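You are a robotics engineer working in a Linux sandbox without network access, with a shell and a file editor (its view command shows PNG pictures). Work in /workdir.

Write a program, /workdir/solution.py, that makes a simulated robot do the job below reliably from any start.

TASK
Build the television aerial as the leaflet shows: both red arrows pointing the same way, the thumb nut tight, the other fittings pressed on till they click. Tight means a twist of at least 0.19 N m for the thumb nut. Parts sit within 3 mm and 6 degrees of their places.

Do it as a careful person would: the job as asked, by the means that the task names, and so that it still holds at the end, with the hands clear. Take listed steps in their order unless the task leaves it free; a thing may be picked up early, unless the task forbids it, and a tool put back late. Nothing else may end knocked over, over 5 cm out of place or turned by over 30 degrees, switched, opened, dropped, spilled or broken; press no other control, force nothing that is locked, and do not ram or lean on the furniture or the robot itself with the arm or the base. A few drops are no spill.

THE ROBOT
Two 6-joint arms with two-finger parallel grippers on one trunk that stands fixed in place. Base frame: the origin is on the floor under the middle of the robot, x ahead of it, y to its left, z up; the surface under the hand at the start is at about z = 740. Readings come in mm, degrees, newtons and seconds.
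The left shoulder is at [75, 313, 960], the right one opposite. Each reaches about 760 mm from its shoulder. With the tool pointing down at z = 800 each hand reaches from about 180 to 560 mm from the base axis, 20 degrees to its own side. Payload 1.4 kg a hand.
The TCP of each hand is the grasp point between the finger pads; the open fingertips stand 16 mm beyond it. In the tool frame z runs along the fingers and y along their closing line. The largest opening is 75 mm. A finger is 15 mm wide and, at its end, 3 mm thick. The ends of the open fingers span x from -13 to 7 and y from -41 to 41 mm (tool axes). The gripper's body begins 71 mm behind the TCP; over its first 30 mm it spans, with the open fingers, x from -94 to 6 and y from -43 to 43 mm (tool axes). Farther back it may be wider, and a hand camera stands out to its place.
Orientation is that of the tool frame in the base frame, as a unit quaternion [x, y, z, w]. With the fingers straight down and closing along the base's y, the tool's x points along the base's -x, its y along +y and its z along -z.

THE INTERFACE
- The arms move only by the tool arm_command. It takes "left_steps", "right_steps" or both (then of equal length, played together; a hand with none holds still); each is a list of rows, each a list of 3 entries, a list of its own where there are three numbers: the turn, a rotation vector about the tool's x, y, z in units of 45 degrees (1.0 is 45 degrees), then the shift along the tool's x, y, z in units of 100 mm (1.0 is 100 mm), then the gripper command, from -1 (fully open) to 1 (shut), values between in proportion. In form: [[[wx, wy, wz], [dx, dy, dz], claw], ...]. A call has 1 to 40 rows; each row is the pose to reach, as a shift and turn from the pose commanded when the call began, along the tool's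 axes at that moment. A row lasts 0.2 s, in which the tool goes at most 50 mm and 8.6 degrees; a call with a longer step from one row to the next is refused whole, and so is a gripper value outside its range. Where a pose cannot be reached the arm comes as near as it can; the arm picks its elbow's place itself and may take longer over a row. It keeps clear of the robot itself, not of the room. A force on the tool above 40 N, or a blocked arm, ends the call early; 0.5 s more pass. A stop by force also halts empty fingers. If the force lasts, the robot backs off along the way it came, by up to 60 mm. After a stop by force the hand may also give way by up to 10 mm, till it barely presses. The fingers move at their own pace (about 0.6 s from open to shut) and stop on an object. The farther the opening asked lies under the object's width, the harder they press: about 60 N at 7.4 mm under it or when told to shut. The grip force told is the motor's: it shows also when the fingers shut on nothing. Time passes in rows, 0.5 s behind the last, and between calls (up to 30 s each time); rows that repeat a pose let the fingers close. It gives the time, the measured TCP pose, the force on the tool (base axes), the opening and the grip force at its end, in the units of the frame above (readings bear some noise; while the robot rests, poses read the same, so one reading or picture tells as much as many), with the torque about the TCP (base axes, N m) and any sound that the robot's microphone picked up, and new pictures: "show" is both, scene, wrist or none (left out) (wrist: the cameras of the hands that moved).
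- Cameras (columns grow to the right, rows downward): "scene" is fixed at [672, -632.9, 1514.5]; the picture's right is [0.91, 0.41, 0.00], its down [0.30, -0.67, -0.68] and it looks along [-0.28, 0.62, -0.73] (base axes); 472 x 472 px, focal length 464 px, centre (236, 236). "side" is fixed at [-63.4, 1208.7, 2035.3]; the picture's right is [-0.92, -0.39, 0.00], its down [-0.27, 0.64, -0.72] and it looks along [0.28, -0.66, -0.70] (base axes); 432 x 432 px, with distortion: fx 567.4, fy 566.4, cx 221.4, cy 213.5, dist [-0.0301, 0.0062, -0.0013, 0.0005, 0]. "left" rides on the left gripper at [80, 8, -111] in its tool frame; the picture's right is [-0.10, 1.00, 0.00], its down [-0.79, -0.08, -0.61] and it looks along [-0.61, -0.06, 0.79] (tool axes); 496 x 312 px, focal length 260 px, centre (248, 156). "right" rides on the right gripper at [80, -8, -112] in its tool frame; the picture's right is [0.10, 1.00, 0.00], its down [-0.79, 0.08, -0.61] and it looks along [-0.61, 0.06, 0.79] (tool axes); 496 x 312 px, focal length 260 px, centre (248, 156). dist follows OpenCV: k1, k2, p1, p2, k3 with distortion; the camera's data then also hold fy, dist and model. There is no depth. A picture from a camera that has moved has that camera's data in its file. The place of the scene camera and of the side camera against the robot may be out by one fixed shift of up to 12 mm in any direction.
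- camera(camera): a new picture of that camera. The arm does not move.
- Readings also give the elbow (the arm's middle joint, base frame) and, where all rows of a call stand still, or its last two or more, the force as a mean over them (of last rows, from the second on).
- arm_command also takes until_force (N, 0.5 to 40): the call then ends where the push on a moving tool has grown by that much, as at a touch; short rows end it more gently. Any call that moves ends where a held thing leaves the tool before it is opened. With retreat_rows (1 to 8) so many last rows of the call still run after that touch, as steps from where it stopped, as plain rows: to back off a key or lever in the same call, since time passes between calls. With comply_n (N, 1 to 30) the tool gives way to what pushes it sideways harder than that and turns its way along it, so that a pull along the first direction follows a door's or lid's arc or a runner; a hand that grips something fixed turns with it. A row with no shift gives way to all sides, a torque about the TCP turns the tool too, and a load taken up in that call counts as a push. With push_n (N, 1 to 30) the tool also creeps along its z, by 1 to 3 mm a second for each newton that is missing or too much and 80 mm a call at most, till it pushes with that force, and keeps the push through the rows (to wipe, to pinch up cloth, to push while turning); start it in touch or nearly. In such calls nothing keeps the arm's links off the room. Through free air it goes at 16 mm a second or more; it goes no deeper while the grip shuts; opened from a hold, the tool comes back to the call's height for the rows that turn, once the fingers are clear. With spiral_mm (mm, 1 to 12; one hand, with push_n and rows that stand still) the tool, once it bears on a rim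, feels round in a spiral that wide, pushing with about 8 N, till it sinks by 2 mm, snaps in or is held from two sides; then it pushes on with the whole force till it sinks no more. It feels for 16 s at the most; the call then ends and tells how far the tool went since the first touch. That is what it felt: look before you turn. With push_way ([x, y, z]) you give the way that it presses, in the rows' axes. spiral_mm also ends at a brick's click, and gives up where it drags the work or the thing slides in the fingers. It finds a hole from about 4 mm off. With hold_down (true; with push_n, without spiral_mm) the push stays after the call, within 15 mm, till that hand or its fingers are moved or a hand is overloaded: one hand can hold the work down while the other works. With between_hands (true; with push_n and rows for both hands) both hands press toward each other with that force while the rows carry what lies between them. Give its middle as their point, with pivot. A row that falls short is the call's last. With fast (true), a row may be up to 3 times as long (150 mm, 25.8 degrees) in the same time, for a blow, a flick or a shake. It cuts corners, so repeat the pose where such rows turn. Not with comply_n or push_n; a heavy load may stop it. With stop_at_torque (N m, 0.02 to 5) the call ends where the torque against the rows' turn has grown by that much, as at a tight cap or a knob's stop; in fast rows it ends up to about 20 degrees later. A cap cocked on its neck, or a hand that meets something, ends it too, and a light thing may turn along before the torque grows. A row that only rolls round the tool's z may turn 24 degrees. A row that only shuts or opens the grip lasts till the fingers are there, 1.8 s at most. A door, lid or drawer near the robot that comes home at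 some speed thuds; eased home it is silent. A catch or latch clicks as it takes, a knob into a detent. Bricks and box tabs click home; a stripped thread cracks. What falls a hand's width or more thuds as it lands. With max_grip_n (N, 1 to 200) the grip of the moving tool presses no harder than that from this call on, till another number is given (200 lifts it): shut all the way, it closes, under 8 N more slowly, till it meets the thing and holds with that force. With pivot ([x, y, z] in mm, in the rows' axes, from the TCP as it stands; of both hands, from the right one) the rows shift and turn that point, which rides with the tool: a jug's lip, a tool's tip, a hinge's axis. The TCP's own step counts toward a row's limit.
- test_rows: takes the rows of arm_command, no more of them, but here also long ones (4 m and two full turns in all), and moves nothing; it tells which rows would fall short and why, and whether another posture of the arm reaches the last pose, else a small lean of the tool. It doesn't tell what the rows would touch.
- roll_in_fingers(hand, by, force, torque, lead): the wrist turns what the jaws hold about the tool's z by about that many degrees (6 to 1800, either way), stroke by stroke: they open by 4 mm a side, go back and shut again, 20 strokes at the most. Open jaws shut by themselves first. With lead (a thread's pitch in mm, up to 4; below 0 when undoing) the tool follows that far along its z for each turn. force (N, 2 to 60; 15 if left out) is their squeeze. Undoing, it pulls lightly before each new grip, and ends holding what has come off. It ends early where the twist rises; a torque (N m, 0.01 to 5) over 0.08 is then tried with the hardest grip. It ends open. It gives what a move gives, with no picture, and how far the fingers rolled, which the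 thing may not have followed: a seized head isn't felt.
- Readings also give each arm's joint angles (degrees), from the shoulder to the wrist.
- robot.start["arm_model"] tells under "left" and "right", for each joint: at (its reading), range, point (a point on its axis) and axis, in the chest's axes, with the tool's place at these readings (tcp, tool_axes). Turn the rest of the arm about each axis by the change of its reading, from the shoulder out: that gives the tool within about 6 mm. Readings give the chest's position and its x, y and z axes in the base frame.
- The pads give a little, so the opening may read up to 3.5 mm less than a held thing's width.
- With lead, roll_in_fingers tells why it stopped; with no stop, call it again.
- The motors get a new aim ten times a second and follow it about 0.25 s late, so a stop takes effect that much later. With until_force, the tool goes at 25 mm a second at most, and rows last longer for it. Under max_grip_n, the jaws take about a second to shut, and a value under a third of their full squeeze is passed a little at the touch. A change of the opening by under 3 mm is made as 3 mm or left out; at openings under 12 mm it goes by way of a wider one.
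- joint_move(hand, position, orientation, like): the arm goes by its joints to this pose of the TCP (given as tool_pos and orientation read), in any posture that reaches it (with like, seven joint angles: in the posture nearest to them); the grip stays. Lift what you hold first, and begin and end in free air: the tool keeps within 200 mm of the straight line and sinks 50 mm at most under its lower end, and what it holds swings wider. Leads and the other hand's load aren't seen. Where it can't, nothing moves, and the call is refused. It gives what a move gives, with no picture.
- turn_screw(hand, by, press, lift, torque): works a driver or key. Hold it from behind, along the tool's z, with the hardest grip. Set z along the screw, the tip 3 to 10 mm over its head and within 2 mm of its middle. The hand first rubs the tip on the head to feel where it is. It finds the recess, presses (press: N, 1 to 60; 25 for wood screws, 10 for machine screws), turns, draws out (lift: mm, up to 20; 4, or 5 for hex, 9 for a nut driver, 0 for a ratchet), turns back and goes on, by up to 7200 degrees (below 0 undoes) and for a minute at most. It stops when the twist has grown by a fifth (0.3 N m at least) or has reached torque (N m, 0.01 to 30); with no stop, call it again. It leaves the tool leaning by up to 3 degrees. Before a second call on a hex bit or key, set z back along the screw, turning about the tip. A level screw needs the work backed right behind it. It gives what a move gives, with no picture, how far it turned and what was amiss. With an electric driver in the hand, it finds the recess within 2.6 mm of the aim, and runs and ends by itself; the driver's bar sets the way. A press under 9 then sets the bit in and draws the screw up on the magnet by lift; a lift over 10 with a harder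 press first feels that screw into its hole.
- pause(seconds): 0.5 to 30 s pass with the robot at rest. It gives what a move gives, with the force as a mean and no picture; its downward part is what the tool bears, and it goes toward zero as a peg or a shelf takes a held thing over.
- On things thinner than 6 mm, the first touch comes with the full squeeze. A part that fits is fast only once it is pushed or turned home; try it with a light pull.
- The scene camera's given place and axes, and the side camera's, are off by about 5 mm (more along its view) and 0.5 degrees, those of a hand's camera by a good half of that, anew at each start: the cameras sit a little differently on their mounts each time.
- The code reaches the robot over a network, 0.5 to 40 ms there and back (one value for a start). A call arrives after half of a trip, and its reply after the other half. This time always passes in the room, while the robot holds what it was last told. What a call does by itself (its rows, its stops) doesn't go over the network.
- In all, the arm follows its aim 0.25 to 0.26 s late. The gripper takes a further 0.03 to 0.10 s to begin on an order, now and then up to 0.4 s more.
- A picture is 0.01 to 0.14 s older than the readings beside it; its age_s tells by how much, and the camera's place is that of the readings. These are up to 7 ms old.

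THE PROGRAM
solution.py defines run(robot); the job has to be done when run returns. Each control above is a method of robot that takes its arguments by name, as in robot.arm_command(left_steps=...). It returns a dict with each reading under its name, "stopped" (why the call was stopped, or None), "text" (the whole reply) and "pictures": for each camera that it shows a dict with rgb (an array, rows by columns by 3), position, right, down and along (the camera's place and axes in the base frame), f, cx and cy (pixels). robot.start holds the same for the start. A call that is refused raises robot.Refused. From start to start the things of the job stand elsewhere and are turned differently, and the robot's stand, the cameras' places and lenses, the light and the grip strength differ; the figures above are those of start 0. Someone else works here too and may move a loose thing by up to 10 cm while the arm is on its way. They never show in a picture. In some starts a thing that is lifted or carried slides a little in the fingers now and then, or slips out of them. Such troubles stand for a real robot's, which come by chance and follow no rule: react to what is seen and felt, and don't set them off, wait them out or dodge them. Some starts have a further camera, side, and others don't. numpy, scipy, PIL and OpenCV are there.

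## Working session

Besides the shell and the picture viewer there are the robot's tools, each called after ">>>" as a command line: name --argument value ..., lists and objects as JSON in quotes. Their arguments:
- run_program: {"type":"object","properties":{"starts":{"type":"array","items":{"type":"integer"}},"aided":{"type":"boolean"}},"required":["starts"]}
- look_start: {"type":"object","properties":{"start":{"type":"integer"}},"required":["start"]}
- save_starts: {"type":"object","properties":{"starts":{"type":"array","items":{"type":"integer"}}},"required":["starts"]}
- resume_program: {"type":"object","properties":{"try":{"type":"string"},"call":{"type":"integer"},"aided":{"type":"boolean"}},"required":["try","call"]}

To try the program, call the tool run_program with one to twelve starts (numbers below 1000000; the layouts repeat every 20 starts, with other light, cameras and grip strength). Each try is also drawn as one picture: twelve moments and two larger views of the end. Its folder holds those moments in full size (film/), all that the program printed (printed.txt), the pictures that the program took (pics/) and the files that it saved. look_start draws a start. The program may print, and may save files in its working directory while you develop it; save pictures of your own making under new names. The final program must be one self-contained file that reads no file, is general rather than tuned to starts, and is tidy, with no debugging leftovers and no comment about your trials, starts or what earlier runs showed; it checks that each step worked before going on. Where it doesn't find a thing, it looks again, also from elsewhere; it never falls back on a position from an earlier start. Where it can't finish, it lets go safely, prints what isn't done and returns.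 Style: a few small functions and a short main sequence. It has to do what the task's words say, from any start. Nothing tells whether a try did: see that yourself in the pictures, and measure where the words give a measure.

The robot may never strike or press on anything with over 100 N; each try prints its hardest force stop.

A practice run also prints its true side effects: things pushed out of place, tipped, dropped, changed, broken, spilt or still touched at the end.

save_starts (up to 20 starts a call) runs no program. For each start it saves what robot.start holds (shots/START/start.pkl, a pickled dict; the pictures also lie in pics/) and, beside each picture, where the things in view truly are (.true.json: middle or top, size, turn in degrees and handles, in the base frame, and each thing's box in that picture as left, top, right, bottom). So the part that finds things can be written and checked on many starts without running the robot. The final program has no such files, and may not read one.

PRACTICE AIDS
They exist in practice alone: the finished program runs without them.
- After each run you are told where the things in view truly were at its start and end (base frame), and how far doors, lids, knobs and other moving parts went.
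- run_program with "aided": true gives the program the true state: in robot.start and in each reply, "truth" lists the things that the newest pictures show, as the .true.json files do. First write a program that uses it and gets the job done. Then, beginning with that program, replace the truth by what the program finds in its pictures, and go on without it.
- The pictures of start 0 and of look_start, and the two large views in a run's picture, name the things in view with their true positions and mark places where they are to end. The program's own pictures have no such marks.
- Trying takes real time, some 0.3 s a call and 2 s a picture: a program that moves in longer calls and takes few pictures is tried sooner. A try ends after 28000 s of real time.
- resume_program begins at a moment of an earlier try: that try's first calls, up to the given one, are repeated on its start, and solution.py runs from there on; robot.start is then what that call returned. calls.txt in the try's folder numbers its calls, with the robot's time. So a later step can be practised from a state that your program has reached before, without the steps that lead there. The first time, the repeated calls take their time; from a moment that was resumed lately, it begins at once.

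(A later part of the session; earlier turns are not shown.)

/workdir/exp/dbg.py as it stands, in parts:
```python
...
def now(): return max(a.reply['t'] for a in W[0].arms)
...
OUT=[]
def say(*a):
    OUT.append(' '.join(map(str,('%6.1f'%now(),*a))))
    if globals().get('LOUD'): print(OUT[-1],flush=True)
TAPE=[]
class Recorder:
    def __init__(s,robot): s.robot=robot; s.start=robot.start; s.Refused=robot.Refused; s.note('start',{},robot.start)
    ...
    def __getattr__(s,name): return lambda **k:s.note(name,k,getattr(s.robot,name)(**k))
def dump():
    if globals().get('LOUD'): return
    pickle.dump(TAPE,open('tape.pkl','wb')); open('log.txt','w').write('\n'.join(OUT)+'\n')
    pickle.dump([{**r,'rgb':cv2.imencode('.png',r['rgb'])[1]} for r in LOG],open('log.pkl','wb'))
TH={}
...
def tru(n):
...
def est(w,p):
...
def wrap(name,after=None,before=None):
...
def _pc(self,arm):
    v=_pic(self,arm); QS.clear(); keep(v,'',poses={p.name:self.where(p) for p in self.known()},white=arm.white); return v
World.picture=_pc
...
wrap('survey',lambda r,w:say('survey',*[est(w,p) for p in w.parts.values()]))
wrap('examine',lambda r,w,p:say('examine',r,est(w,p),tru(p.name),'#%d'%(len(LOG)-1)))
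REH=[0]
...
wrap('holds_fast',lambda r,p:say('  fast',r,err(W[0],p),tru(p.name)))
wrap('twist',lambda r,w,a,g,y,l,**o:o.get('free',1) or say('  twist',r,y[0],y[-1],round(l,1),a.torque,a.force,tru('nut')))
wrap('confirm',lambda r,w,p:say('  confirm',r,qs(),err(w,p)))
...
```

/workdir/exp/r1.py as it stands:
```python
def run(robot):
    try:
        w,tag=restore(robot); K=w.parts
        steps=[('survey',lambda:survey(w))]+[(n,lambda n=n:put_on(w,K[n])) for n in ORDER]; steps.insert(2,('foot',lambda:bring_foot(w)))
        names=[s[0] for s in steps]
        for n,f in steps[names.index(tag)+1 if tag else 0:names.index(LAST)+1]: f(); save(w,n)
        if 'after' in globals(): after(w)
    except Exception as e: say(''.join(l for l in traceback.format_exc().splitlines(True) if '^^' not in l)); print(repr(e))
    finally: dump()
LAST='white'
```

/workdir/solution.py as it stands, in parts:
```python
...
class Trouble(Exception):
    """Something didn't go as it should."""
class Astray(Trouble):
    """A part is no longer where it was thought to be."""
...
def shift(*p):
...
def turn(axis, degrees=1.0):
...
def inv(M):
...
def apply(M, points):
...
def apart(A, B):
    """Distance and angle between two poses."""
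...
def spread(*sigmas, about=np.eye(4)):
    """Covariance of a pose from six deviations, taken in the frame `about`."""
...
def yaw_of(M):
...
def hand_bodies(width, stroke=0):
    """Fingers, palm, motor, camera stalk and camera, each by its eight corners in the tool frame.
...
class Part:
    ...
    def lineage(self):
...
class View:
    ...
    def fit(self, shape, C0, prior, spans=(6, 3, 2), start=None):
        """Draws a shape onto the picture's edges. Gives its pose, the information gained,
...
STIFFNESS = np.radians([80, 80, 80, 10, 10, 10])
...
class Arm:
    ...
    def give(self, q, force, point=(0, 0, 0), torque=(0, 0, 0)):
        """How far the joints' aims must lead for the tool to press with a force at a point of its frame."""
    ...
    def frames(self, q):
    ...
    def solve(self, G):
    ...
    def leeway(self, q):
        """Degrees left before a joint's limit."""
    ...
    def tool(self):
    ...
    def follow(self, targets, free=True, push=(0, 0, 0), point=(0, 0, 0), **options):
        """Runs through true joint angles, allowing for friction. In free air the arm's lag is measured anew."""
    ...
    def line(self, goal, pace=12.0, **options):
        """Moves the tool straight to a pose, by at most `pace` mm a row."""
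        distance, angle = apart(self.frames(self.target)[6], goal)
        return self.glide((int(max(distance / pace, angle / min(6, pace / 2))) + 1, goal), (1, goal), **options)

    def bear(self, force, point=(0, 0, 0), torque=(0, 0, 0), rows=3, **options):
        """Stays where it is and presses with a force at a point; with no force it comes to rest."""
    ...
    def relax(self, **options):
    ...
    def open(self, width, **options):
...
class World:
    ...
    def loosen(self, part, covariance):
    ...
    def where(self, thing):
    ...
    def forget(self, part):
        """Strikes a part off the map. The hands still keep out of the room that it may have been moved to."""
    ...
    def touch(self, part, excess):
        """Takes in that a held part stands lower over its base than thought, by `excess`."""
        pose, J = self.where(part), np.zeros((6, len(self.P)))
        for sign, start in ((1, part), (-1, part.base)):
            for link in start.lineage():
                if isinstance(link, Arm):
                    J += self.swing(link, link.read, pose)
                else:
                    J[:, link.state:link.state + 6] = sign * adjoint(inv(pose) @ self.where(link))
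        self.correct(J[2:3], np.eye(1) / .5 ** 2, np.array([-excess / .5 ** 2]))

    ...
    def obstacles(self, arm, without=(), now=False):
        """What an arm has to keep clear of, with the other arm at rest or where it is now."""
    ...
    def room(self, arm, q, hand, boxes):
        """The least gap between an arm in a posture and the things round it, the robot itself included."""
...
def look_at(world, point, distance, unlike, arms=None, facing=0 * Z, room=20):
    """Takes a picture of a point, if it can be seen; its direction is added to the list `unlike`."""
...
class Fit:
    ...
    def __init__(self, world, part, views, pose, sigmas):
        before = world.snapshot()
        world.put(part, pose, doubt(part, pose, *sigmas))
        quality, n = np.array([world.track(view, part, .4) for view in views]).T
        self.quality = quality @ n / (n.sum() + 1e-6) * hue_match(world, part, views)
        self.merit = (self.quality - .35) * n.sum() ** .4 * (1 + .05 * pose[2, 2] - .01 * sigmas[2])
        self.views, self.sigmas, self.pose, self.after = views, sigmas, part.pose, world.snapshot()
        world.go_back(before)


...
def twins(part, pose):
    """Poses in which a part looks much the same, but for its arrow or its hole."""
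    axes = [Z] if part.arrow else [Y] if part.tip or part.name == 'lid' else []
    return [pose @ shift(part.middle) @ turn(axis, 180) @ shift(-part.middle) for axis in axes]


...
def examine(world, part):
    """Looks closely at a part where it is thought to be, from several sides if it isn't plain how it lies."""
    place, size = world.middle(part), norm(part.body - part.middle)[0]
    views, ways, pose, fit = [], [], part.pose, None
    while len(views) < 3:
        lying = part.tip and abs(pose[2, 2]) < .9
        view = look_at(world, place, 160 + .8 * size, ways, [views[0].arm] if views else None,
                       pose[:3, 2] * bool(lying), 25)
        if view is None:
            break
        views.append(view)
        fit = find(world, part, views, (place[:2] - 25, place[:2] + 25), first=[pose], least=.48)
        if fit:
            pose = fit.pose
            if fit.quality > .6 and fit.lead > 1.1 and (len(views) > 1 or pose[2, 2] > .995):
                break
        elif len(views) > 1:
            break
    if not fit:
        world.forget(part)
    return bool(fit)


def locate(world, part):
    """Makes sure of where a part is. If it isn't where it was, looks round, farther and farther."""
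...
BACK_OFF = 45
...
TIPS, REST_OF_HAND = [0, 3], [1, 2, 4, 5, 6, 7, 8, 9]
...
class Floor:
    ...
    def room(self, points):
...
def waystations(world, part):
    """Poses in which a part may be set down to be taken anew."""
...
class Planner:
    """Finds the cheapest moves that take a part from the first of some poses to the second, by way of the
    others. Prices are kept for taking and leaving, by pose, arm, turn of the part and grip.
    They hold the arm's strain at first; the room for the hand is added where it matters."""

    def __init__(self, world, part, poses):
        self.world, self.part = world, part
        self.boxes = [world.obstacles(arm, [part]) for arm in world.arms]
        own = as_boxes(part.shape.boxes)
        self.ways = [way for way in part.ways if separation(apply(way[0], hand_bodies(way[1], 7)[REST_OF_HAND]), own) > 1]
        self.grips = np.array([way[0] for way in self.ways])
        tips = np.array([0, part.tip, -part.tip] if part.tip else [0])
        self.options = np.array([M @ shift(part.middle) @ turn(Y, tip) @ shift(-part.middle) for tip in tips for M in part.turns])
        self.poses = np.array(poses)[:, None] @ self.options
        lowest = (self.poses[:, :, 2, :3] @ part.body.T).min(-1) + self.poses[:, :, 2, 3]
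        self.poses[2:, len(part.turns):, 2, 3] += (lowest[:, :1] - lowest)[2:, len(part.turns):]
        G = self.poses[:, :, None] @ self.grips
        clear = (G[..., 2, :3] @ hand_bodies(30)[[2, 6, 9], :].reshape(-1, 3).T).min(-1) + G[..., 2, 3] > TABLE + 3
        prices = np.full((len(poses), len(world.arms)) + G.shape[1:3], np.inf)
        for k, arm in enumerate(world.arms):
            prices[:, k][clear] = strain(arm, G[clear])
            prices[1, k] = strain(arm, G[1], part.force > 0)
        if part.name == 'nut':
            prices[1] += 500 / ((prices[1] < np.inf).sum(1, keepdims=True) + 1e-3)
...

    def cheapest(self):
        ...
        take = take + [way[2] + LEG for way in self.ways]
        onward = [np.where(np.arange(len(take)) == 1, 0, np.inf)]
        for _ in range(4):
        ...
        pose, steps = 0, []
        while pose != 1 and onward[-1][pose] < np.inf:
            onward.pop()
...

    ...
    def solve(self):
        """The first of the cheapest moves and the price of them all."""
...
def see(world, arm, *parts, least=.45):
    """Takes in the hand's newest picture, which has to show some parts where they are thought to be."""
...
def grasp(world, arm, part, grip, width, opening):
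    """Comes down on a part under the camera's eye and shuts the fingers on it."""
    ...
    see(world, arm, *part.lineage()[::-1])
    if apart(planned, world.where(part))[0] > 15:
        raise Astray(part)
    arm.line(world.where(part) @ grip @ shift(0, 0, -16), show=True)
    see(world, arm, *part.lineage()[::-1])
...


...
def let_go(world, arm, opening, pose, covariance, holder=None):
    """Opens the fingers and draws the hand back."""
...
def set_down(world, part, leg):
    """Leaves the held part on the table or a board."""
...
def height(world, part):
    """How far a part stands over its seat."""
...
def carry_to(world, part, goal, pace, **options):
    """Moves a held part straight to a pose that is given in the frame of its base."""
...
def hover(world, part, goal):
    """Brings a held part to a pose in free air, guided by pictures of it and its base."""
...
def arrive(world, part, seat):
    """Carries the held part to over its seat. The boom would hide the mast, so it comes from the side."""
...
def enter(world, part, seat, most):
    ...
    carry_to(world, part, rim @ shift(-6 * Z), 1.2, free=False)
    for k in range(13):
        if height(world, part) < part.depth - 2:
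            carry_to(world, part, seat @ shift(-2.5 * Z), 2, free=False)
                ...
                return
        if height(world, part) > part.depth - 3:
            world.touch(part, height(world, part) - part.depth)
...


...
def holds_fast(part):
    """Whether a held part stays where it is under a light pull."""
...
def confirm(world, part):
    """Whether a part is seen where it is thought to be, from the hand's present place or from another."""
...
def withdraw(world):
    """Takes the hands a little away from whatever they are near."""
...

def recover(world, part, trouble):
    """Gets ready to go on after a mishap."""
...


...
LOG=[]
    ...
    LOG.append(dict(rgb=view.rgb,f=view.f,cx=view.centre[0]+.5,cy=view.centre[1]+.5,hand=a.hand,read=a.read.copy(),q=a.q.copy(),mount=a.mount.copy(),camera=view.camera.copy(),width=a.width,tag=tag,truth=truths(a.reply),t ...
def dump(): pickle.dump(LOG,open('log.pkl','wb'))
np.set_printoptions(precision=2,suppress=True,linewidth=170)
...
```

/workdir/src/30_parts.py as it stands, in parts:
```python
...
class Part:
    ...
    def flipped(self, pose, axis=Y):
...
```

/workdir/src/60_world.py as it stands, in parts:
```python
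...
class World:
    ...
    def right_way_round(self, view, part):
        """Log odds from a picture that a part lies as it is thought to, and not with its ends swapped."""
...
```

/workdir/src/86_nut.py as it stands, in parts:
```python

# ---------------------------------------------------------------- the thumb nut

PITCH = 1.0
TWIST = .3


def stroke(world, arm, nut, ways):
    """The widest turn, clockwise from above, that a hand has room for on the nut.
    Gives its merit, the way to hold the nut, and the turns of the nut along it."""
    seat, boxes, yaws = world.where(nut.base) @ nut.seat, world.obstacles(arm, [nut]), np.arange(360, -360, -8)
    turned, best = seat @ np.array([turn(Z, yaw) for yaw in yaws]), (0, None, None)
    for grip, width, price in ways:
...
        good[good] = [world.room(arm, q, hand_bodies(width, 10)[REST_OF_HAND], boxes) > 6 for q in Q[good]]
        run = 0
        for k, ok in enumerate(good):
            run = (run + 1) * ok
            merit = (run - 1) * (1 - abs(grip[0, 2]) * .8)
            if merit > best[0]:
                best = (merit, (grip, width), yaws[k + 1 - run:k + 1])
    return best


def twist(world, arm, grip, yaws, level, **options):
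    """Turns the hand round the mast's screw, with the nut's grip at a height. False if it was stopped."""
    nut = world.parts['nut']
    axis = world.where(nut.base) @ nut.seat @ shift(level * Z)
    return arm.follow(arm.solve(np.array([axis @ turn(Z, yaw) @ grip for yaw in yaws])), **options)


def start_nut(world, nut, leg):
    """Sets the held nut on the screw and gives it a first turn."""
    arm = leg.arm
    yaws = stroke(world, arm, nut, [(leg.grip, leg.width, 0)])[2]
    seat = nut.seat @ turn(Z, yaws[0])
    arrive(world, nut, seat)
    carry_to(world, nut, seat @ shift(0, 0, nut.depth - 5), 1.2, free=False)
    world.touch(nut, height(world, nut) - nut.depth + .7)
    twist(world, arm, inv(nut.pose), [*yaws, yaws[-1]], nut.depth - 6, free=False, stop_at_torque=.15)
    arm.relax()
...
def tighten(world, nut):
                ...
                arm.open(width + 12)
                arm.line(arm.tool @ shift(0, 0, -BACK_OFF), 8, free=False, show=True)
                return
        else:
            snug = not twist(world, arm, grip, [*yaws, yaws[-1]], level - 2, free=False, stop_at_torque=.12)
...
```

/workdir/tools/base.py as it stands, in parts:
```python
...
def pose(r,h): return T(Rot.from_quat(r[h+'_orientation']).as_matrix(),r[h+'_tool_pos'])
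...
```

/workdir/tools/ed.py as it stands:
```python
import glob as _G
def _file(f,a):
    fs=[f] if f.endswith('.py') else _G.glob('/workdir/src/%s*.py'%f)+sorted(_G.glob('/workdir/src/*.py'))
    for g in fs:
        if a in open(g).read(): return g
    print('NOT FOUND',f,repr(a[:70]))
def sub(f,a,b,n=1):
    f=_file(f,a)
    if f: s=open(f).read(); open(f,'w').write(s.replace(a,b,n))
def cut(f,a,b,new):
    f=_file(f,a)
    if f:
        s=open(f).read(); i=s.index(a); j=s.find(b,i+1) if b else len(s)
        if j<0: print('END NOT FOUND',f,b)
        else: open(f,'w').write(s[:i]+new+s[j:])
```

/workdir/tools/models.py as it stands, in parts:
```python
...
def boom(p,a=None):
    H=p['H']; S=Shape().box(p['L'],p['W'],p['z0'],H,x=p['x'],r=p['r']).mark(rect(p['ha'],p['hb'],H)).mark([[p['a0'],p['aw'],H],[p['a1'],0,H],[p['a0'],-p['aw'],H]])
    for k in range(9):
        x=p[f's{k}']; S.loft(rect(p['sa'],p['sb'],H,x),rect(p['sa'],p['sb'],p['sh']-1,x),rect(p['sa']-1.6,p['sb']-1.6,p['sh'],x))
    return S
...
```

```bash
cd /workdir && cat > /tmp/e.py <<'E'
exec(open('/workdir/tools/ed.py').read())
# which way round
sub('75','''        self.merit = (self.quality - .35) * n.sum() ** .4 * (1 + .05 * pose[2, 2] - .01 * sigmas[2])
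''','''        self.odds = sum(world.right_way_round(view, part) for view in views)
        self.merit = (self.quality - .35) * n.sum() ** .4 * (1 + .05 * pose[2, 2] - .01 * sigmas[2]) * 1.2 ** min(0, self.odds)
''')
sub('75','return [pose @ shift(part.middle) @ turn(axis, 180) @ shift(-part.middle) for axis in axes]','return [part.flipped(pose, axis) for axis in axes]')
sub('77','''        lying = part.tip and abs(pose[2, 2]) < .9
        view = look_at(world, place, 160 + .8 * size, ways, [views[0].arm] if views else None,
                       pose[:3, 2] * bool(lying), 25)
''','''        end_on = bool(part.cues and views and abs(pose[2, 2]) < .9)
        view = look_at(world, place, 160 + .8 * size, ways, [views[0].arm] if views else None, pose[:3, 2] * end_on, 25)
''')
sub('77','''            if fit.quality > .6 and fit.lead > 1.1 and (len(views) > 1 or pose[2, 2] > .995):
''','''            plain = pose[2, 2] > .995 or len(views) > 1 and (fit.odds > 1 or not part.cues)
            if fit.quality > .6 and fit.lead > 1.1 and plain:
''')
sub('82','''    if apart(planned, world.where(part))[0] > 15:
        raise Astray(part)
''','''    if apart(planned, world.where(part))[0] > 15 or not part.holder and world.right_way_round(view, part) < -1.2:
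        raise Astray(part)
''')
sub('82','''show=True)
    see(world, arm, *part.lineage()[::-1])
    if apart''','''show=True)
    view = see(world, arm, *part.lineage()[::-1])
    if apart''')
# guards
sub('50','''        distance, angle = apart(self.frames(self.target)[6], goal)
''','''        distance, angle = apart(self.frames(self.target)[6], goal)
        if not (distance < 80 and angle < 45):
            raise Trouble('the %s hand is far from where it should be' % self.hand)
''')
sub('60','np.array([-excess / .5 ** 2])','np.array([-np.clip(excess, -2.5, 2.5) / .5 ** 2])')
sub('82','''    for k in range(13):
        if height''','''    for k in range(9):
        if height''')
sub('82','if height(world, part) > part.depth - 3:','if k < 3 and abs(height(world, part) - part.depth) < 3:')
# planner goals
sub('80','''    def __init__(self, world, part, poses):
        self.world, self.part = world, part
''','''    def __init__(self, world, part, poses, aside=False):
        self.world, self.part = world, part
        self.goals = np.arange(len(poses)) > 1 if aside else np.arange(len(poses)) == 1
''')
sub('80','''    """Finds the cheapest moves that take a part from the first of some poses to the second, by way of the
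    others. Prices''','''    """Finds the cheapest moves that take a part from the first of some poses to the second by way of the
    others, or aside to any of these. Prices''')
sub('80','np.where(np.arange(len(take)) == 1, 0, np.inf)','np.where(self.goals, 0, np.inf)')
sub('80','while pose != 1 and','while not self.goals[pose] and')
open('/workdir/src/86_nut.py','w').write('''

# ---------------------------------------------------------------- the thumb nut

PITCH = 1.0
TWIST = .32
STEP = 8


def stroke(world, arm, nut, ways):
    """The widest turn, clockwise from above, that a hand has room for on the nut.
    Gives its merit, the way to hold the nut, and the turns of the nut along it."""
    seat, boxes, yaws = world.where(nut.base) @ nut.seat, world.obstacles(arm, [nut]), np.arange(360, -360, -STEP)
    turned, best = seat @ np.array([turn(Z, yaw) for yaw in yaws]), (0, None, None)
    for grip, width, _ in ways:
        Q, over = arm.solve(turned @ grip), arm.solve(shift(nut.depth * Z) @ turned @ grip @ shift(-BACK_OFF * Z))
        good = (arm.leeway(Q) > 6) & (arm.leeway(over) > 4) & (np.abs(np.diff(Q, axis=0, prepend=Q[:1])).max(1) < 30)
        good[good] = [world.room(arm, q, hand_bodies(width, 12)[REST_OF_HAND], boxes) > 6 for q in Q[good]]
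        run = 0
        for k, ok in enumerate(good):
            run = (run + 1) * ok
            merit = (run - 1) * (1 - abs(grip[0, 2]) * .8)
            if merit > best[0]:
                best = (merit, (grip, width), yaws[k + 1 - run:k + 1])
    return best


def twist(world, arm, grip, yaws, level, **options):
    """Turns the hand round the mast's screw, with the nut's grip at a height. False if it was stopped."""
    nut = world.parts['nut']
    axis = world.where(nut.base) @ nut.seat @ shift(level * Z)
    return arm.follow(arm.solve(np.array([axis @ turn(Z, yaw) @ grip for yaw in [*yaws, yaws[-1]]])), **options)


def twist_felt(arm):
    """The twist against a clockwise turn: the lesser of what the whole arm and the last joint feel."""
    roll = arm.give(arm.q, -arm.force, torque=-arm.torque)[5] * STIFFNESS[5]
    return min(arm.torque[2], roll / -arm.tool[2, 2])


def start_nut(world, nut, leg):
    """Sets the held nut on the screw and turns it till the thread has taken it."""
    arm = leg.arm
    yaws = stroke(world, arm, nut, [(leg.grip, leg.width, 0)])[2]
    if yaws is None:
        yaws = yaw_of(inv(world.where(nut.base)) @ leg.target) + np.array([STEP, 0, -STEP])
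    yaws = yaws[max(0, len(yaws) // 2 - 5):][:11]
    arrive(world, nut, nut.seat @ turn(Z, yaws[0]))
    for k in range(6):
        rim = nut.seat @ shift(apply(turn(Z, 90 * k), 1.5 * X) * (k > 1) + nut.depth * Z) @ turn(Z, yaws[0])
        if k:
            hover(world, nut, rim @ shift(3 * Z))
        carry_to(world, nut, rim @ shift(-6 * Z), 1.2, free=False)
        twist(world, arm, inv(nut.pose), yaws, nut.depth - 6, free=False, stop_at_torque=.25)
        arm.relax()
        if holds_fast(nut):
            break
        twist(world, arm, inv(nut.pose), yaws[::-1], nut.depth + 6)
    else:
        raise Trouble("the thread doesn't take the nut")
    let_go(world, arm, leg.openings[1], nut.seat @ shift(0, 0, nut.depth - 1.2), spread(.4, .4, 1, .7, .7, 1), nut.base)
    if not confirm(world, nut):
        raise Astray(nut)


def turn_nut(world, arm, grip, yaws):
    """Makes one stroke with the nut; once it bears, in small steps. Tells whether it is tight, and where the hand stands."""
    nut = world.parts['nut']
    level = height(world, nut)

    def reached():
        return yaws[0] + 20 - (yaws[0] + 20 - yaw_of(inv(world.where(nut.base)) @ arm.tool @ inv(grip))) % 360

    twist(world, arm, grip, yaws, level - 2, free=False, stop_at_torque=.24)
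    for yaw in np.arange(reached() - 5, yaws[-1], -4):
        if twist_felt(arm) > TWIST:
            break
        twist(world, arm, grip, [yaw], level - 1, free=False)
    tight = twist_felt(arm) > TWIST
    arm.relax()
    nut.pose = nut.seat @ shift(0, 0, max(0, level - (yaws[0] - reached()) / 360 * PITCH))
    world.loosen(nut, spread(.1, .1, .3, 0, 0, 0))
    return tight, reached()


def tighten(world, nut):
    """Runs the nut down stroke by stroke till it is tight."""
    (merit, way, yaws), arm = max(((stroke(world, arm, nut, nut.ways[:5]), arm) for arm in world.arms), key=lambda s: s[0][0])
    if merit < 2:
        raise Trouble('no hand has room to turn the nut')
    grip, opening = way[0], way[1] + 12
    grasp(world, arm, nut, turn(Z, yaws[0] - yaw_of(nut.pose)) @ grip, way[1], opening)
    for _ in range(int(2 * nut.depth / PITCH * 360 / np.ptp(yaws))):
        tight, yaw = turn_nut(world, arm, grip, yaws)
        arm.open(opening)
        if tight:
            arm.line(arm.tool @ shift(-BACK_OFF * Z), 8, free=False, show=True)
            if not confirm(world, nut) or height(world, nut) > 2:
                raise Trouble("the nut has stuck before it was down")
            return
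        twist(world, arm, grip, [*np.arange(yaw, yaws[0], STEP), yaws[0]], height(world, nut), show=True)
        see(world, arm, *nut.lineage()[::-1])
        arm.line(world.where(nut.base) @ nut.seat @ shift(0, 0, height(world, nut)) @ turn(Z, yaws[0]) @ grip, 3)
        arm.open(0)
    raise Trouble("the nut doesn't get tight")
''')
cut('89','def recover(',None,'''def put_aside(world, part):
    """Sets a held part down wherever there is room."""
    leg = Planner(world, part, [world.where(part)] * 2 + waystations(world, part), aside=True).solve()[0]
    if leg is None:
        raise Trouble('there is no place to put the %s down' % part.name)
    set_down(world, part, leg)


def recover(world, part, trouble):
    """Gets ready to go on after a mishap."""
    if part.leg:
        part.failures.append(part.leg.taking)
    lost, held = getattr(trouble, 'part', None), any(arm.load for arm in world.arms)
    if lost is part and part.holder and not held:
        world.forget(part)
    withdraw(world)
    if lost not in (None, part):
        locate(world, world.parts['foot'])
    elif held:
        put_aside(world, part)


def persist(world, part, action, done):
    """Repeats an action till it is done, and tries again where something goes wrong."""
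    trouble = None
    for _ in range(12):
        try:
            if trouble:
                recover(world, part, trouble)
            trouble = None
            if action(world, part) or done():
                return
        except Trouble as mishap:
            print('Trying again:', mishap)
            trouble = mishap
    raise Trouble('the %s could not be put in place' % part.name)


def put_on(world, part):
    persist(world, part, move, lambda: part.fitted)
''')
sub('/workdir/exp/dbg.py',"def say(*a):\n    OUT.append(' '.join(map(str,('%6.1f'%now(),*a))))\n","""import resource,signal
def _alarm(*a): raise TimeoutError('wall clock')
if not globals().get('LOUD'):
    try: resource.setrlimit(resource.RLIMIT_DATA,(1300<<20,1300<<20)); signal.signal(signal.SIGALRM,_alarm); signal.alarm(2700)
    except Exception as e: print('no guard',e)
T0=time.time()
def say(*a):
    if time.time()-T0>2700: raise TimeoutError('wall clock')
    OUT.append(' '.join(map(str,('%6.1f'%now(),*a))))
    if not globals().get('LOUD'): open('log.txt','a').write(OUT[-1]+'\\n')
""")
sub('/workdir/exp/dbg.py',"def dump():\n    if globals().get('LOUD'): return\n","def dump():\n    if globals().get('LOUD'): return\n    print('rss %d MB cpu %d s wall %d s'%(resource.getrusage(0).ru_maxrss>>10,time.process_time(),time.time()-T0))\n")
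sub('/workdir/exp/dbg.py',"pickle.dump([{**r,'rgb':cv2.imencode('.png',r['rgb'])[1]} for r in LOG]","pickle.dump(LOG")
sub('/workdir/exp/dbg.py',"pickle.dump(LOG,open","pickle.dump(LOG,open")
sub('/workdir/exp/dbg.py',"white=arm.white); return v","white=arm.white); LOG[-1]['rgb']=cv2.imencode('.png',v.rgb)[1]; return v")
sub('/workdir/exp/dbg.py',"round(l,1),a.torque,a.force,tru('nut')","round(l,1),a.torque,a.force,'felt%.2f'%twist_felt(a),tru('nut')")
sub('/workdir/exp/dbg.py',"lambda r,w,p:say('examine',r,est(w,p),tru(p.name),'#%d'%(len(LOG)-1)))","lambda r,w,p:say('examine',r,est(w,p),tru(p.name),'#%d'%(len(LOG)-1),FIT[0] and 'q%.2f lead%.2f odds%.1f n%d'%(FIT[0].quality,min(FIT[0].lead,9),FIT[0].odds,len(FIT[0].views))) or FIT.__setitem__(0,None))\nFIT=[None]; wrap('find',lambda r,*a,**k:FIT.__setitem__(0,r))")
sub('/workdir/exp/r1.py',"except Exception as e: say(","except Exception as e: globals()['T0']+=100; say(")
E
python /tmp/e.py; ./mk dbg r1; grep -n "CALLS" solution.py | head; grep -n "def dump" -A4 exp/dbg.py | cut -c1-200
```

```text
2254:CALLS=[]
2258:    CALLS.append(dict(hand=h,cmd=inverse(h,self.command),read=self.read.copy(),F=np.array(r[h+'_ft_force']),T=np.array(r[h+'_torque']),t=r['t'],n=len(rows),o=o,stopped=r['stopped'],way=self.way.copy(),width=self.width,joints=r.get(h+'_joint angles'),text=[l for l in r['text'].split('\n') if not l.startswith(('t:','left_','right_','chest','truth'))]))
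2261:def dump(): pickle.dump(LOG,open('log.pkl','wb')); pickle.dump(CALLS,open('calls.pkl','wb'))
24:def dump():
25-    if globals().get('LOUD'): return
26-    print('rss %d MB cpu %d s wall %d s'%(resource.getrusage(0).ru_maxrss>>10,time.process_time(),time.time()-T0))
27-    pickle.dump(TAPE,open('tape.pkl','wb')); open('log.txt','w').write('\n'.join(OUT)+'\n')
28-    pickle.dump(LOG,open('log.pkl','wb'))
```

>>> run_program --starts '[20,21,22,23,24,25]' --aided true

```text
start 20: the program ran to its end; ended at 685 s after 328 calls; force stops 0; side effects: none; picture: runs/036_start20/film.png
truly, at the start (base frame, mm): aerial foot middle [468.0, -45.0, 759.0], turned -29.0 degrees; aerial boom middle [320.0, 57.0, 749.0], turned -90.0 degrees; thick washer middle [374.0, -211.0, 750.0], turned -1.0 degrees; aerial mast middle [418.0, -199.0, 815.0], turned -92.0 degrees; gain knob middle [351.0, -394.0, 753.0], turned -172.0 degrees; thumb nut middle [415.0, -264.0, 755.0], turned -33.0 degrees; reflector grid middle [589.0, -286.0, 797.0], turned -2.0 degrees; loop dipole middle [509.0, -283.0, 760.0], turned -2.0 degrees; dipole lid middle [389.0, -318.0, 754.0], turned 106.0 degrees; director rod middle [396.0, 374.0, 760.0], turned 2.0 degrees; director rod middle [522.0, 379.0, 760.0], turned 2.0 degrees; director rod middle [354.0, 372.0, 760.0], turned 2.0 degrees; director rod middle [477.0, 336.0, 755.0], turned 4.0 degrees; director rod middle [312.0, 370.0, 760.0], turned 2.0 degrees; director rod middle [438.0, 376.0, 760.0], turned 2.0 degrees; director rod middle [595.0, 420.0, 751.0], turned 4.0 degrees
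truly, at the end (base frame, mm): aerial foot middle [449.0, 21.0, 759.0], turned 65.0 degrees; aerial boom middle [450.0, 24.0, 868.0], turned 68.0 degrees; thick washer middle [449.0, 21.0, 873.0], turned 35.0 degrees; aerial mast middle [449.0, 21.0, 815.0], turned 64.0 degrees; gain knob middle [436.0, -41.0, 776.0], turned -138.0 degrees; thumb nut middle [449.0, 21.0, 884.0], turned -178.0 degrees; reflector grid middle [589.0, -286.0, 797.0], turned -2.0 degrees; loop dipole middle [510.0, -283.0, 760.0], turned -2.0 degrees; dipole lid middle [389.0, -318.0, 754.0], turned 106.0 degrees; director rod middle [396.0, 374.0, 760.0], turned 2.0 degrees; director rod middle [522.0, 379.0, 760.0], turned 2.0 degrees; director rod middle [354.0, 372.0, 760.0], turned 2.0 degrees; director rod middle [477.0, 336.0, 755.0], turned 4.0 degrees; director rod middle [312.0, 370.0, 760.0], turned 2.0 degrees; director rod middle [438.0, 376.0, 760.0], turned 2.0 degrees; director rod middle [595.0, 420.0, 751.0], turned 4.0 degrees
Trying again: the left arm was stopped on its way
Trying again: the left arm was stopped on its way
Trying again: the left arm was stopped on its way
Trying again: the left arm was stopped on its way
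Trying again: the left arm was stopped on its way
Trying again: the left arm was stopped on its way
Trying again: the left arm was stopped on its way
Trying again: the left arm was stopped on its way
Trying again: the left arm was stopped on its way
Trying again: the boom has slipped out of the fingers
Trying again: the boom isn't where it was
Trying again: the left arm was stopped on its way
Trying again: the boom isn't where it was
Trying again: the boom isn't where it was
Trying again: the boom isn't where it was
Trying again: the boom isn't where it was
Trying again: the boom isn't where it was
Trying again: the boom isn't where it was
Trying again: the boom isn't where it was
Trying again: the boom isn't where it was
Trying again: the boom isn't where it was
Trouble('the nut could not be put in place')
rss 355 MB cpu 78 s wall 354 s

start 21: the program ran to its end; ended at 492 s after 260 calls; force stops 0; side effects: none; picture: runs/036_start21/film.png
truly, at the start (base frame, mm): aerial foot middle [505.0, 102.0, 759.0], turned 85.0 degrees; aerial boom middle [358.0, 111.0, 749.0], turned -83.0 degrees; thick washer middle [379.0, -173.0, 750.0], turned 90.0 degrees; aerial mast middle [439.0, -143.0, 815.0], turned -90.0 degrees; gain knob middle [369.0, -130.0, 756.0], turned -44.0 degrees; thumb nut middle [379.0, -233.0, 755.0], turned 90.0 degrees; reflector grid middle [614.0, -224.0, 797.0], turned 0.0 degrees; loop dipole middle [534.0, -224.0, 760.0], turned 0.0 degrees; dipole lid middle [449.0, -263.0, 754.0], turned 0.0 degrees; director rod middle [449.0, 437.0, 755.0], turned 180.0 degrees; director rod middle [573.0, 455.0, 760.0], turned 0.0 degrees; director rod middle [405.0, 456.0, 760.0], turned 0.0 degrees; director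 rod middle [531.0, 455.0, 760.0], turned 0.0 degrees; director rod middle [363.0, 456.0, 760.0], turned 0.0 degrees; director rod middle [489.0, 456.0, 760.0], turned 0.0 degrees; director rod middle [653.0, 455.0, 748.0], turned -50.0 degrees
truly, at the end (base frame, mm): aerial foot middle [489.0, 19.0, 759.0], turned 79.0 degrees; aerial boom middle [416.0, 256.0, 749.0], turned 30.0 degrees; thick washer middle [379.0, -173.0, 750.0], turned 90.0 degrees; aerial mast middle [489.0, 19.0, 815.0], turned -101.0 degrees; gain knob middle [492.0, -45.0, 776.0], turned -101.0 degrees; thumb nut middle [379.0, -233.0, 755.0], turned 90.0 degrees; reflector grid middle [614.0, -224.0, 797.0], turned 0.0 degrees; loop dipole middle [534.0, -224.0, 760.0], turned 0.0 degrees; dipole lid middle [449.0, -263.0, 754.0], turned 0.0 degrees; director rod middle [449.0, 437.0, 755.0], turned 180.0 degrees; director rod middle [573.0, 455.0, 760.0], turned 0.0 degrees; director rod middle [405.0, 456.0, 760.0], turned 0.0 degrees; director rod middle [531.0, 455.0, 760.0], turned 0.0 degrees; director rod middle [363.0, 456.0, 760.0], turned 0.0 degrees; director rod middle [489.0, 456.0, 760.0], turned 0.0 degrees; director rod middle [653.0, 455.0, 748.0], turned -50.0 degrees
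Trying again: the knob isn't home
Trying again: the left arm was stopped on its way
Trying again: the left arm was stopped on its way
Trying again: the left arm was stopped on its way
Trying again: the boom has slipped out of the fingers
Trying again: the left arm was stopped on its way
Trouble('the boom could not be put in place')
rss 289 MB cpu 63 s wall 243 s

start 22: the program ran to its end; ended at 1065 s after 484 calls; force stops 0; side effects: ae reflector is still touched; picture: runs/036_start22/film.png
truly, at the start (base frame, mm): aerial foot middle [509.0, 52.0, 759.0], turned -76.0 degrees; aerial boom middle [321.0, 117.0, 749.0], turned -91.0 degrees; thick washer middle [336.0, -275.0, 750.0], turned 162.0 degrees; aerial mast middle [385.0, -140.0, 815.0], turned -91.0 degrees; gain knob middle [423.0, -345.0, 748.0], turned -151.0 degrees; thumb nut middle [369.0, -200.0, 755.0], turned -33.0 degrees; reflector grid middle [559.0, -222.0, 797.0], turned -1.0 degrees; loop dipole middle [479.0, -221.0, 760.0], turned -1.0 degrees; dipole lid middle [394.0, -260.0, 754.0], turned -1.0 degrees; director rod middle [401.0, 425.0, 760.0], turned 2.0 degrees; director rod middle [527.0, 428.0, 760.0], turned 2.0 degrees; director rod middle [359.0, 424.0, 760.0], turned 2.0 degrees; director rod middle [480.0, 442.0, 755.0], turned 24.0 degrees; director rod middle [317.0, 422.0, 760.0], turned 2.0 degrees; director rod middle [443.0, 426.0, 760.0], turned 2.0 degrees; director rod middle [574.0, 381.0, 755.0], turned 166.0 degrees
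truly, at the end (base frame, mm): aerial foot middle [455.0, 73.0, 759.0], turned 47.0 degrees; aerial boom middle [457.0, 75.0, 867.0], turned 44.0 degrees; thick washer middle [455.0, 73.0, 872.0], turned 158.0 degrees; aerial mast middle [455.0, 73.0, 815.0], turned 48.0 degrees; gain knob middle [424.0, 17.0, 776.0], turned -148.0 degrees; thumb nut middle [455.0, 73.0, 882.0], turned -108.0 degrees; reflector grid middle [336.0, -59.0, 948.0], turned 47.0 degrees; loop dipole middle [363.0, -16.0, 882.0], turned -135.0 degrees; dipole lid middle [394.0, -260.0, 754.0], turned -1.0 degrees; director rod middle [401.0, 425.0, 760.0], turned 2.0 degrees; director rod middle [527.0, 428.0, 760.0], turned 2.0 degrees; director rod middle [359.0, 424.0, 760.0], turned 2.0 degrees; director rod middle [480.0, 442.0, 755.0], turned 24.0 degrees; director rod middle [317.0, 422.0, 760.0], turned 2.0 degrees; director rod middle [443.0, 426.0, 760.0], turned 2.0 degrees; director rod middle [574.0, 381.0, 755.0], turned 166.0 degrees
Trying again: the nut has stuck before it was down
Trying again: the foot isn't where it was
Trying again: the boom isn't where it was
Trying again: the reflector doesn't go in
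Trying again: the boom isn't where it was
Trying again: the boom isn't where it was
Trying again: the boom isn't where it was
Trying again: the boom isn't where it was
Trying again: the boom isn't where it was
Trying again: the boom isn't where it was
Trying again: the boom isn't where it was
Trying again: the boom isn't where it was
Trying again: the boom isn't where it was
Trying again: the boom isn't where it was
Trying again: the boom isn't where it was
Trouble('the reflector could not be put in place')
rss 294 MB cpu 80 s wall 608 s

start 23: the program ran to its end; ended at 1219 s after 584 calls; force stops 0; side effects: ae lid is still touched; picture: runs/036_start23/film.png
truly, at the start (base frame, mm): aerial foot middle [379.0, -1.0, 759.0], turned 125.0 degrees; aerial boom middle [214.0, -3.0, 749.0], turned -93.0 degrees; thick washer middle [220.0, -278.0, 750.0], turned 90.0 degrees; aerial mast middle [280.0, -248.0, 815.0], turned -90.0 degrees; gain knob middle [324.0, -226.0, 756.0], turned 103.0 degrees; thumb nut middle [220.0, -338.0, 755.0], turned 90.0 degrees; reflector grid middle [455.0, -328.0, 797.0], turned 0.0 degrees; loop dipole middle [375.0, -328.0, 760.0], turned 0.0 degrees; dipole lid middle [314.0, -319.0, 754.0], turned 106.0 degrees; director rod middle [297.0, 343.0, 760.0], turned -6.0 degrees; director rod middle [422.0, 330.0, 760.0], turned -6.0 degrees; director rod middle [257.0, 300.0, 755.0], turned 170.0 degrees; director rod middle [380.0, 334.0, 760.0], turned -6.0 degrees; director rod middle [213.0, 352.0, 760.0], turned -6.0 degrees; director rod middle [338.0, 338.0, 760.0], turned -6.0 degrees; director rod middle [464.0, 325.0, 760.0], turned -6.0 degrees
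truly, at the end (base frame, mm): aerial foot middle [358.0, -26.0, 759.0], turned 52.0 degrees; aerial boom middle [360.0, -24.0, 867.0], turned 54.0 degrees; thick washer middle [358.0, -26.0, 872.0], turned -52.0 degrees; aerial mast middle [358.0, -26.0, 815.0], turned 53.0 degrees; gain knob middle [332.0, -84.0, 776.0], turned 36.0 degrees; thumb nut middle [358.0, -26.0, 882.0], turned 158.0 degrees; reflector grid middle [252.0, -170.0, 919.0], turned 54.0 degrees; loop dipole middle [282.0, -129.0, 882.0], turned -125.0 degrees; dipole lid middle [282.0, -128.0, 904.0], turned 54.0 degrees; director rod middle [297.0, 343.0, 760.0], turned -6.0 degrees; director rod middle [422.0, 330.0, 760.0], turned -6.0 degrees; director rod middle [257.0, 300.0, 755.0], turned 170.0 degrees; director rod middle [380.0, 334.0, 760.0], turned -6.0 degrees; director rod middle [213.0, 352.0, 760.0], turned -6.0 degrees; director rod middle [338.0, 338.0, 760.0], turned -6.0 degrees; director rod middle [464.0, 325.0, 760.0], turned -6.0 degrees
Trying again: the left arm was stopped on its way
Trying again: the lid doesn't go in
Trying again: the lid doesn't go in
Trying again: the dipole isn't where it was
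Trying again: the dipole isn't where it was
Trying again: the dipole isn't where it was
Trying again: the dipole isn't where it was
Trying again: the dipole isn't where it was
Trying again: the dipole isn't where it was
Trying again: the dipole isn't where it was
Trying again: the dipole isn't where it was
Trying again: the dipole isn't where it was
Trouble('the lid could not be put in place')
rss 360 MB cpu 85 s wall 769 s

start 24: the program ran to its end; ended at 1809 s after 862 calls; force stops 3, the hardest at 42 N; side effects: none; picture: runs/036_start24/film.png
truly, at the start (base frame, mm): aerial foot middle [387.0, 46.0, 759.0], turned -133.0 degrees; aerial boom middle [222.0, 107.0, 749.0], turned -89.0 degrees; thick washer middle [220.0, -178.0, 750.0], turned 90.0 degrees; aerial mast middle [280.0, -148.0, 815.0], turned -90.0 degrees; gain knob middle [208.0, -356.0, 748.0], turned -52.0 degrees; thumb nut middle [220.0, -238.0, 755.0], turned 90.0 degrees; reflector grid middle [455.0, -228.0, 797.0], turned 0.0 degrees; loop dipole middle [375.0, -228.0, 760.0], turned 0.0 degrees; dipole lid middle [322.0, -190.0, 754.0], turned 177.0 degrees; director rod middle [306.0, 474.0, 755.0], turned 6.0 degrees; director rod middle [426.0, 413.0, 760.0], turned -2.0 degrees; director rod middle [263.0, 461.0, 755.0], turned 173.0 degrees; director rod middle [374.0, 401.0, 755.0], turned -6.0 degrees; director rod middle [216.0, 422.0, 760.0], turned -2.0 degrees; director rod middle [342.0, 417.0, 760.0], turned -2.0 degrees; director rod middle [500.0, 420.0, 747.0], turned 14.0 degrees
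truly, at the end (base frame, mm): aerial foot middle [390.0, 87.0, 759.0], turned 66.0 degrees; aerial boom middle [392.0, 89.0, 868.0], turned 65.0 degrees; thick washer middle [390.0, 87.0, 873.0], turned 125.0 degrees; aerial mast middle [390.0, 87.0, 815.0], turned 66.0 degrees; gain knob middle [378.0, 24.0, 776.0], turned -27.0 degrees; thumb nut middle [390.0, 87.0, 882.0], turned 73.0 degrees; reflector grid middle [314.0, -74.0, 919.0], turned 65.0 degrees; loop dipole middle [335.0, -29.0, 882.0], turned 65.0 degrees; dipole lid middle [335.0, -29.0, 897.0], turned -115.0 degrees; director rod middle [355.0, 13.0, 882.0], turned 65.0 degrees; director rod middle [371.0, 45.0, 882.0], turned -115.0 degrees; director rod middle [410.0, 128.0, 882.0], turned 64.0 degrees; director rod middle [425.0, 160.0, 882.0], turned -116.0 degrees; director rod middle [440.0, 191.0, 882.0], turned -116.0 degrees; director rod middle [455.0, 223.0, 882.0], turned -115.0 degrees; director rod middle [470.0, 255.0, 882.0], turned -114.0 degrees
Trying again: no way was found to move the nut
Trying again: the reflector isn't where it was
Trying again: the left arm was stopped on its way
Trying again: the blue isn't where it was
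Trying again: the boom isn't where it was
Trying again: the left arm was stopped on its way
Trying again: the left arm was stopped on its way
Trying again: the left arm was stopped on its way
Trying again: the left arm was stopped on its way
Trying again: the left arm was stopped on its way
Trying again: the left arm was stopped on its way
Trying again: the left arm was stopped on its way
Trying again: the left arm was stopped on its way
Trying again: the white has slipped out of the fingers
rss 402 MB cpu 183 s wall 1226 s

start 25: the program ran to its end; ended at 1330 s after 691 calls; force stops 0; side effects: none; picture: runs/036_start25/film.png
truly, at the start (base frame, mm): aerial foot middle [456.0, -41.0, 759.0], turned -52.0 degrees; aerial boom middle [267.0, 8.0, 749.0], turned -87.0 degrees; thick washer middle [334.0, -392.0, 750.0], turned 133.0 degrees; aerial mast middle [330.0, -248.0, 815.0], turned -90.0 degrees; gain knob middle [254.0, -211.0, 753.0], turned -2.0 degrees; thumb nut middle [270.0, -338.0, 755.0], turned 90.0 degrees; reflector grid middle [505.0, -328.0, 797.0], turned 0.0 degrees; loop dipole middle [420.0, -296.0, 760.0], turned 165.0 degrees; dipole lid middle [325.0, -322.0, 754.0], turned 171.0 degrees; director rod middle [355.0, 327.0, 760.0], turned -5.0 degrees; director rod middle [480.0, 316.0, 760.0], turned -5.0 degrees; director rod middle [313.0, 331.0, 760.0], turned -5.0 degrees; director rod middle [438.0, 320.0, 760.0], turned -5.0 degrees; director rod middle [232.0, 367.0, 747.0], turned -3.0 degrees; director rod middle [396.0, 323.0, 760.0], turned -5.0 degrees; director rod middle [540.0, 338.0, 755.0], turned -5.0 degrees
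truly, at the end (base frame, mm): aerial foot middle [409.0, 51.0, 759.0], turned 65.0 degrees; aerial boom middle [410.0, 53.0, 868.0], turned 65.0 degrees; thick washer middle [408.0, 51.0, 873.0], turned 108.0 degrees; aerial mast middle [409.0, 51.0, 815.0], turned 65.0 degrees; gain knob middle [396.0, -12.0, 776.0], turned -38.0 degrees; thumb nut middle [409.0, 51.0, 882.0], turned -123.0 degrees; reflector grid middle [334.0, -111.0, 919.0], turned 66.0 degrees; loop dipole middle [355.0, -66.0, 882.0], turned 66.0 degrees; dipole lid middle [355.0, -66.0, 897.0], turned -114.0 degrees; director rod middle [374.0, -24.0, 882.0], turned -115.0 degrees; director rod middle [389.0, 9.0, 882.0], turned 66.0 degrees; director rod middle [428.0, 92.0, 882.0], turned -114.0 degrees; director rod middle [443.0, 124.0, 882.0], turned -114.0 degrees; director rod middle [457.0, 156.0, 882.0], turned 66.0 degrees; director rod middle [472.0, 188.0, 882.0], turned 65.0 degrees; director rod middle [487.0, 219.0, 882.0], turned 66.0 degrees
Trying again: the purple isn't where it was
rss 326 MB cpu 107 s wall 889 s
```

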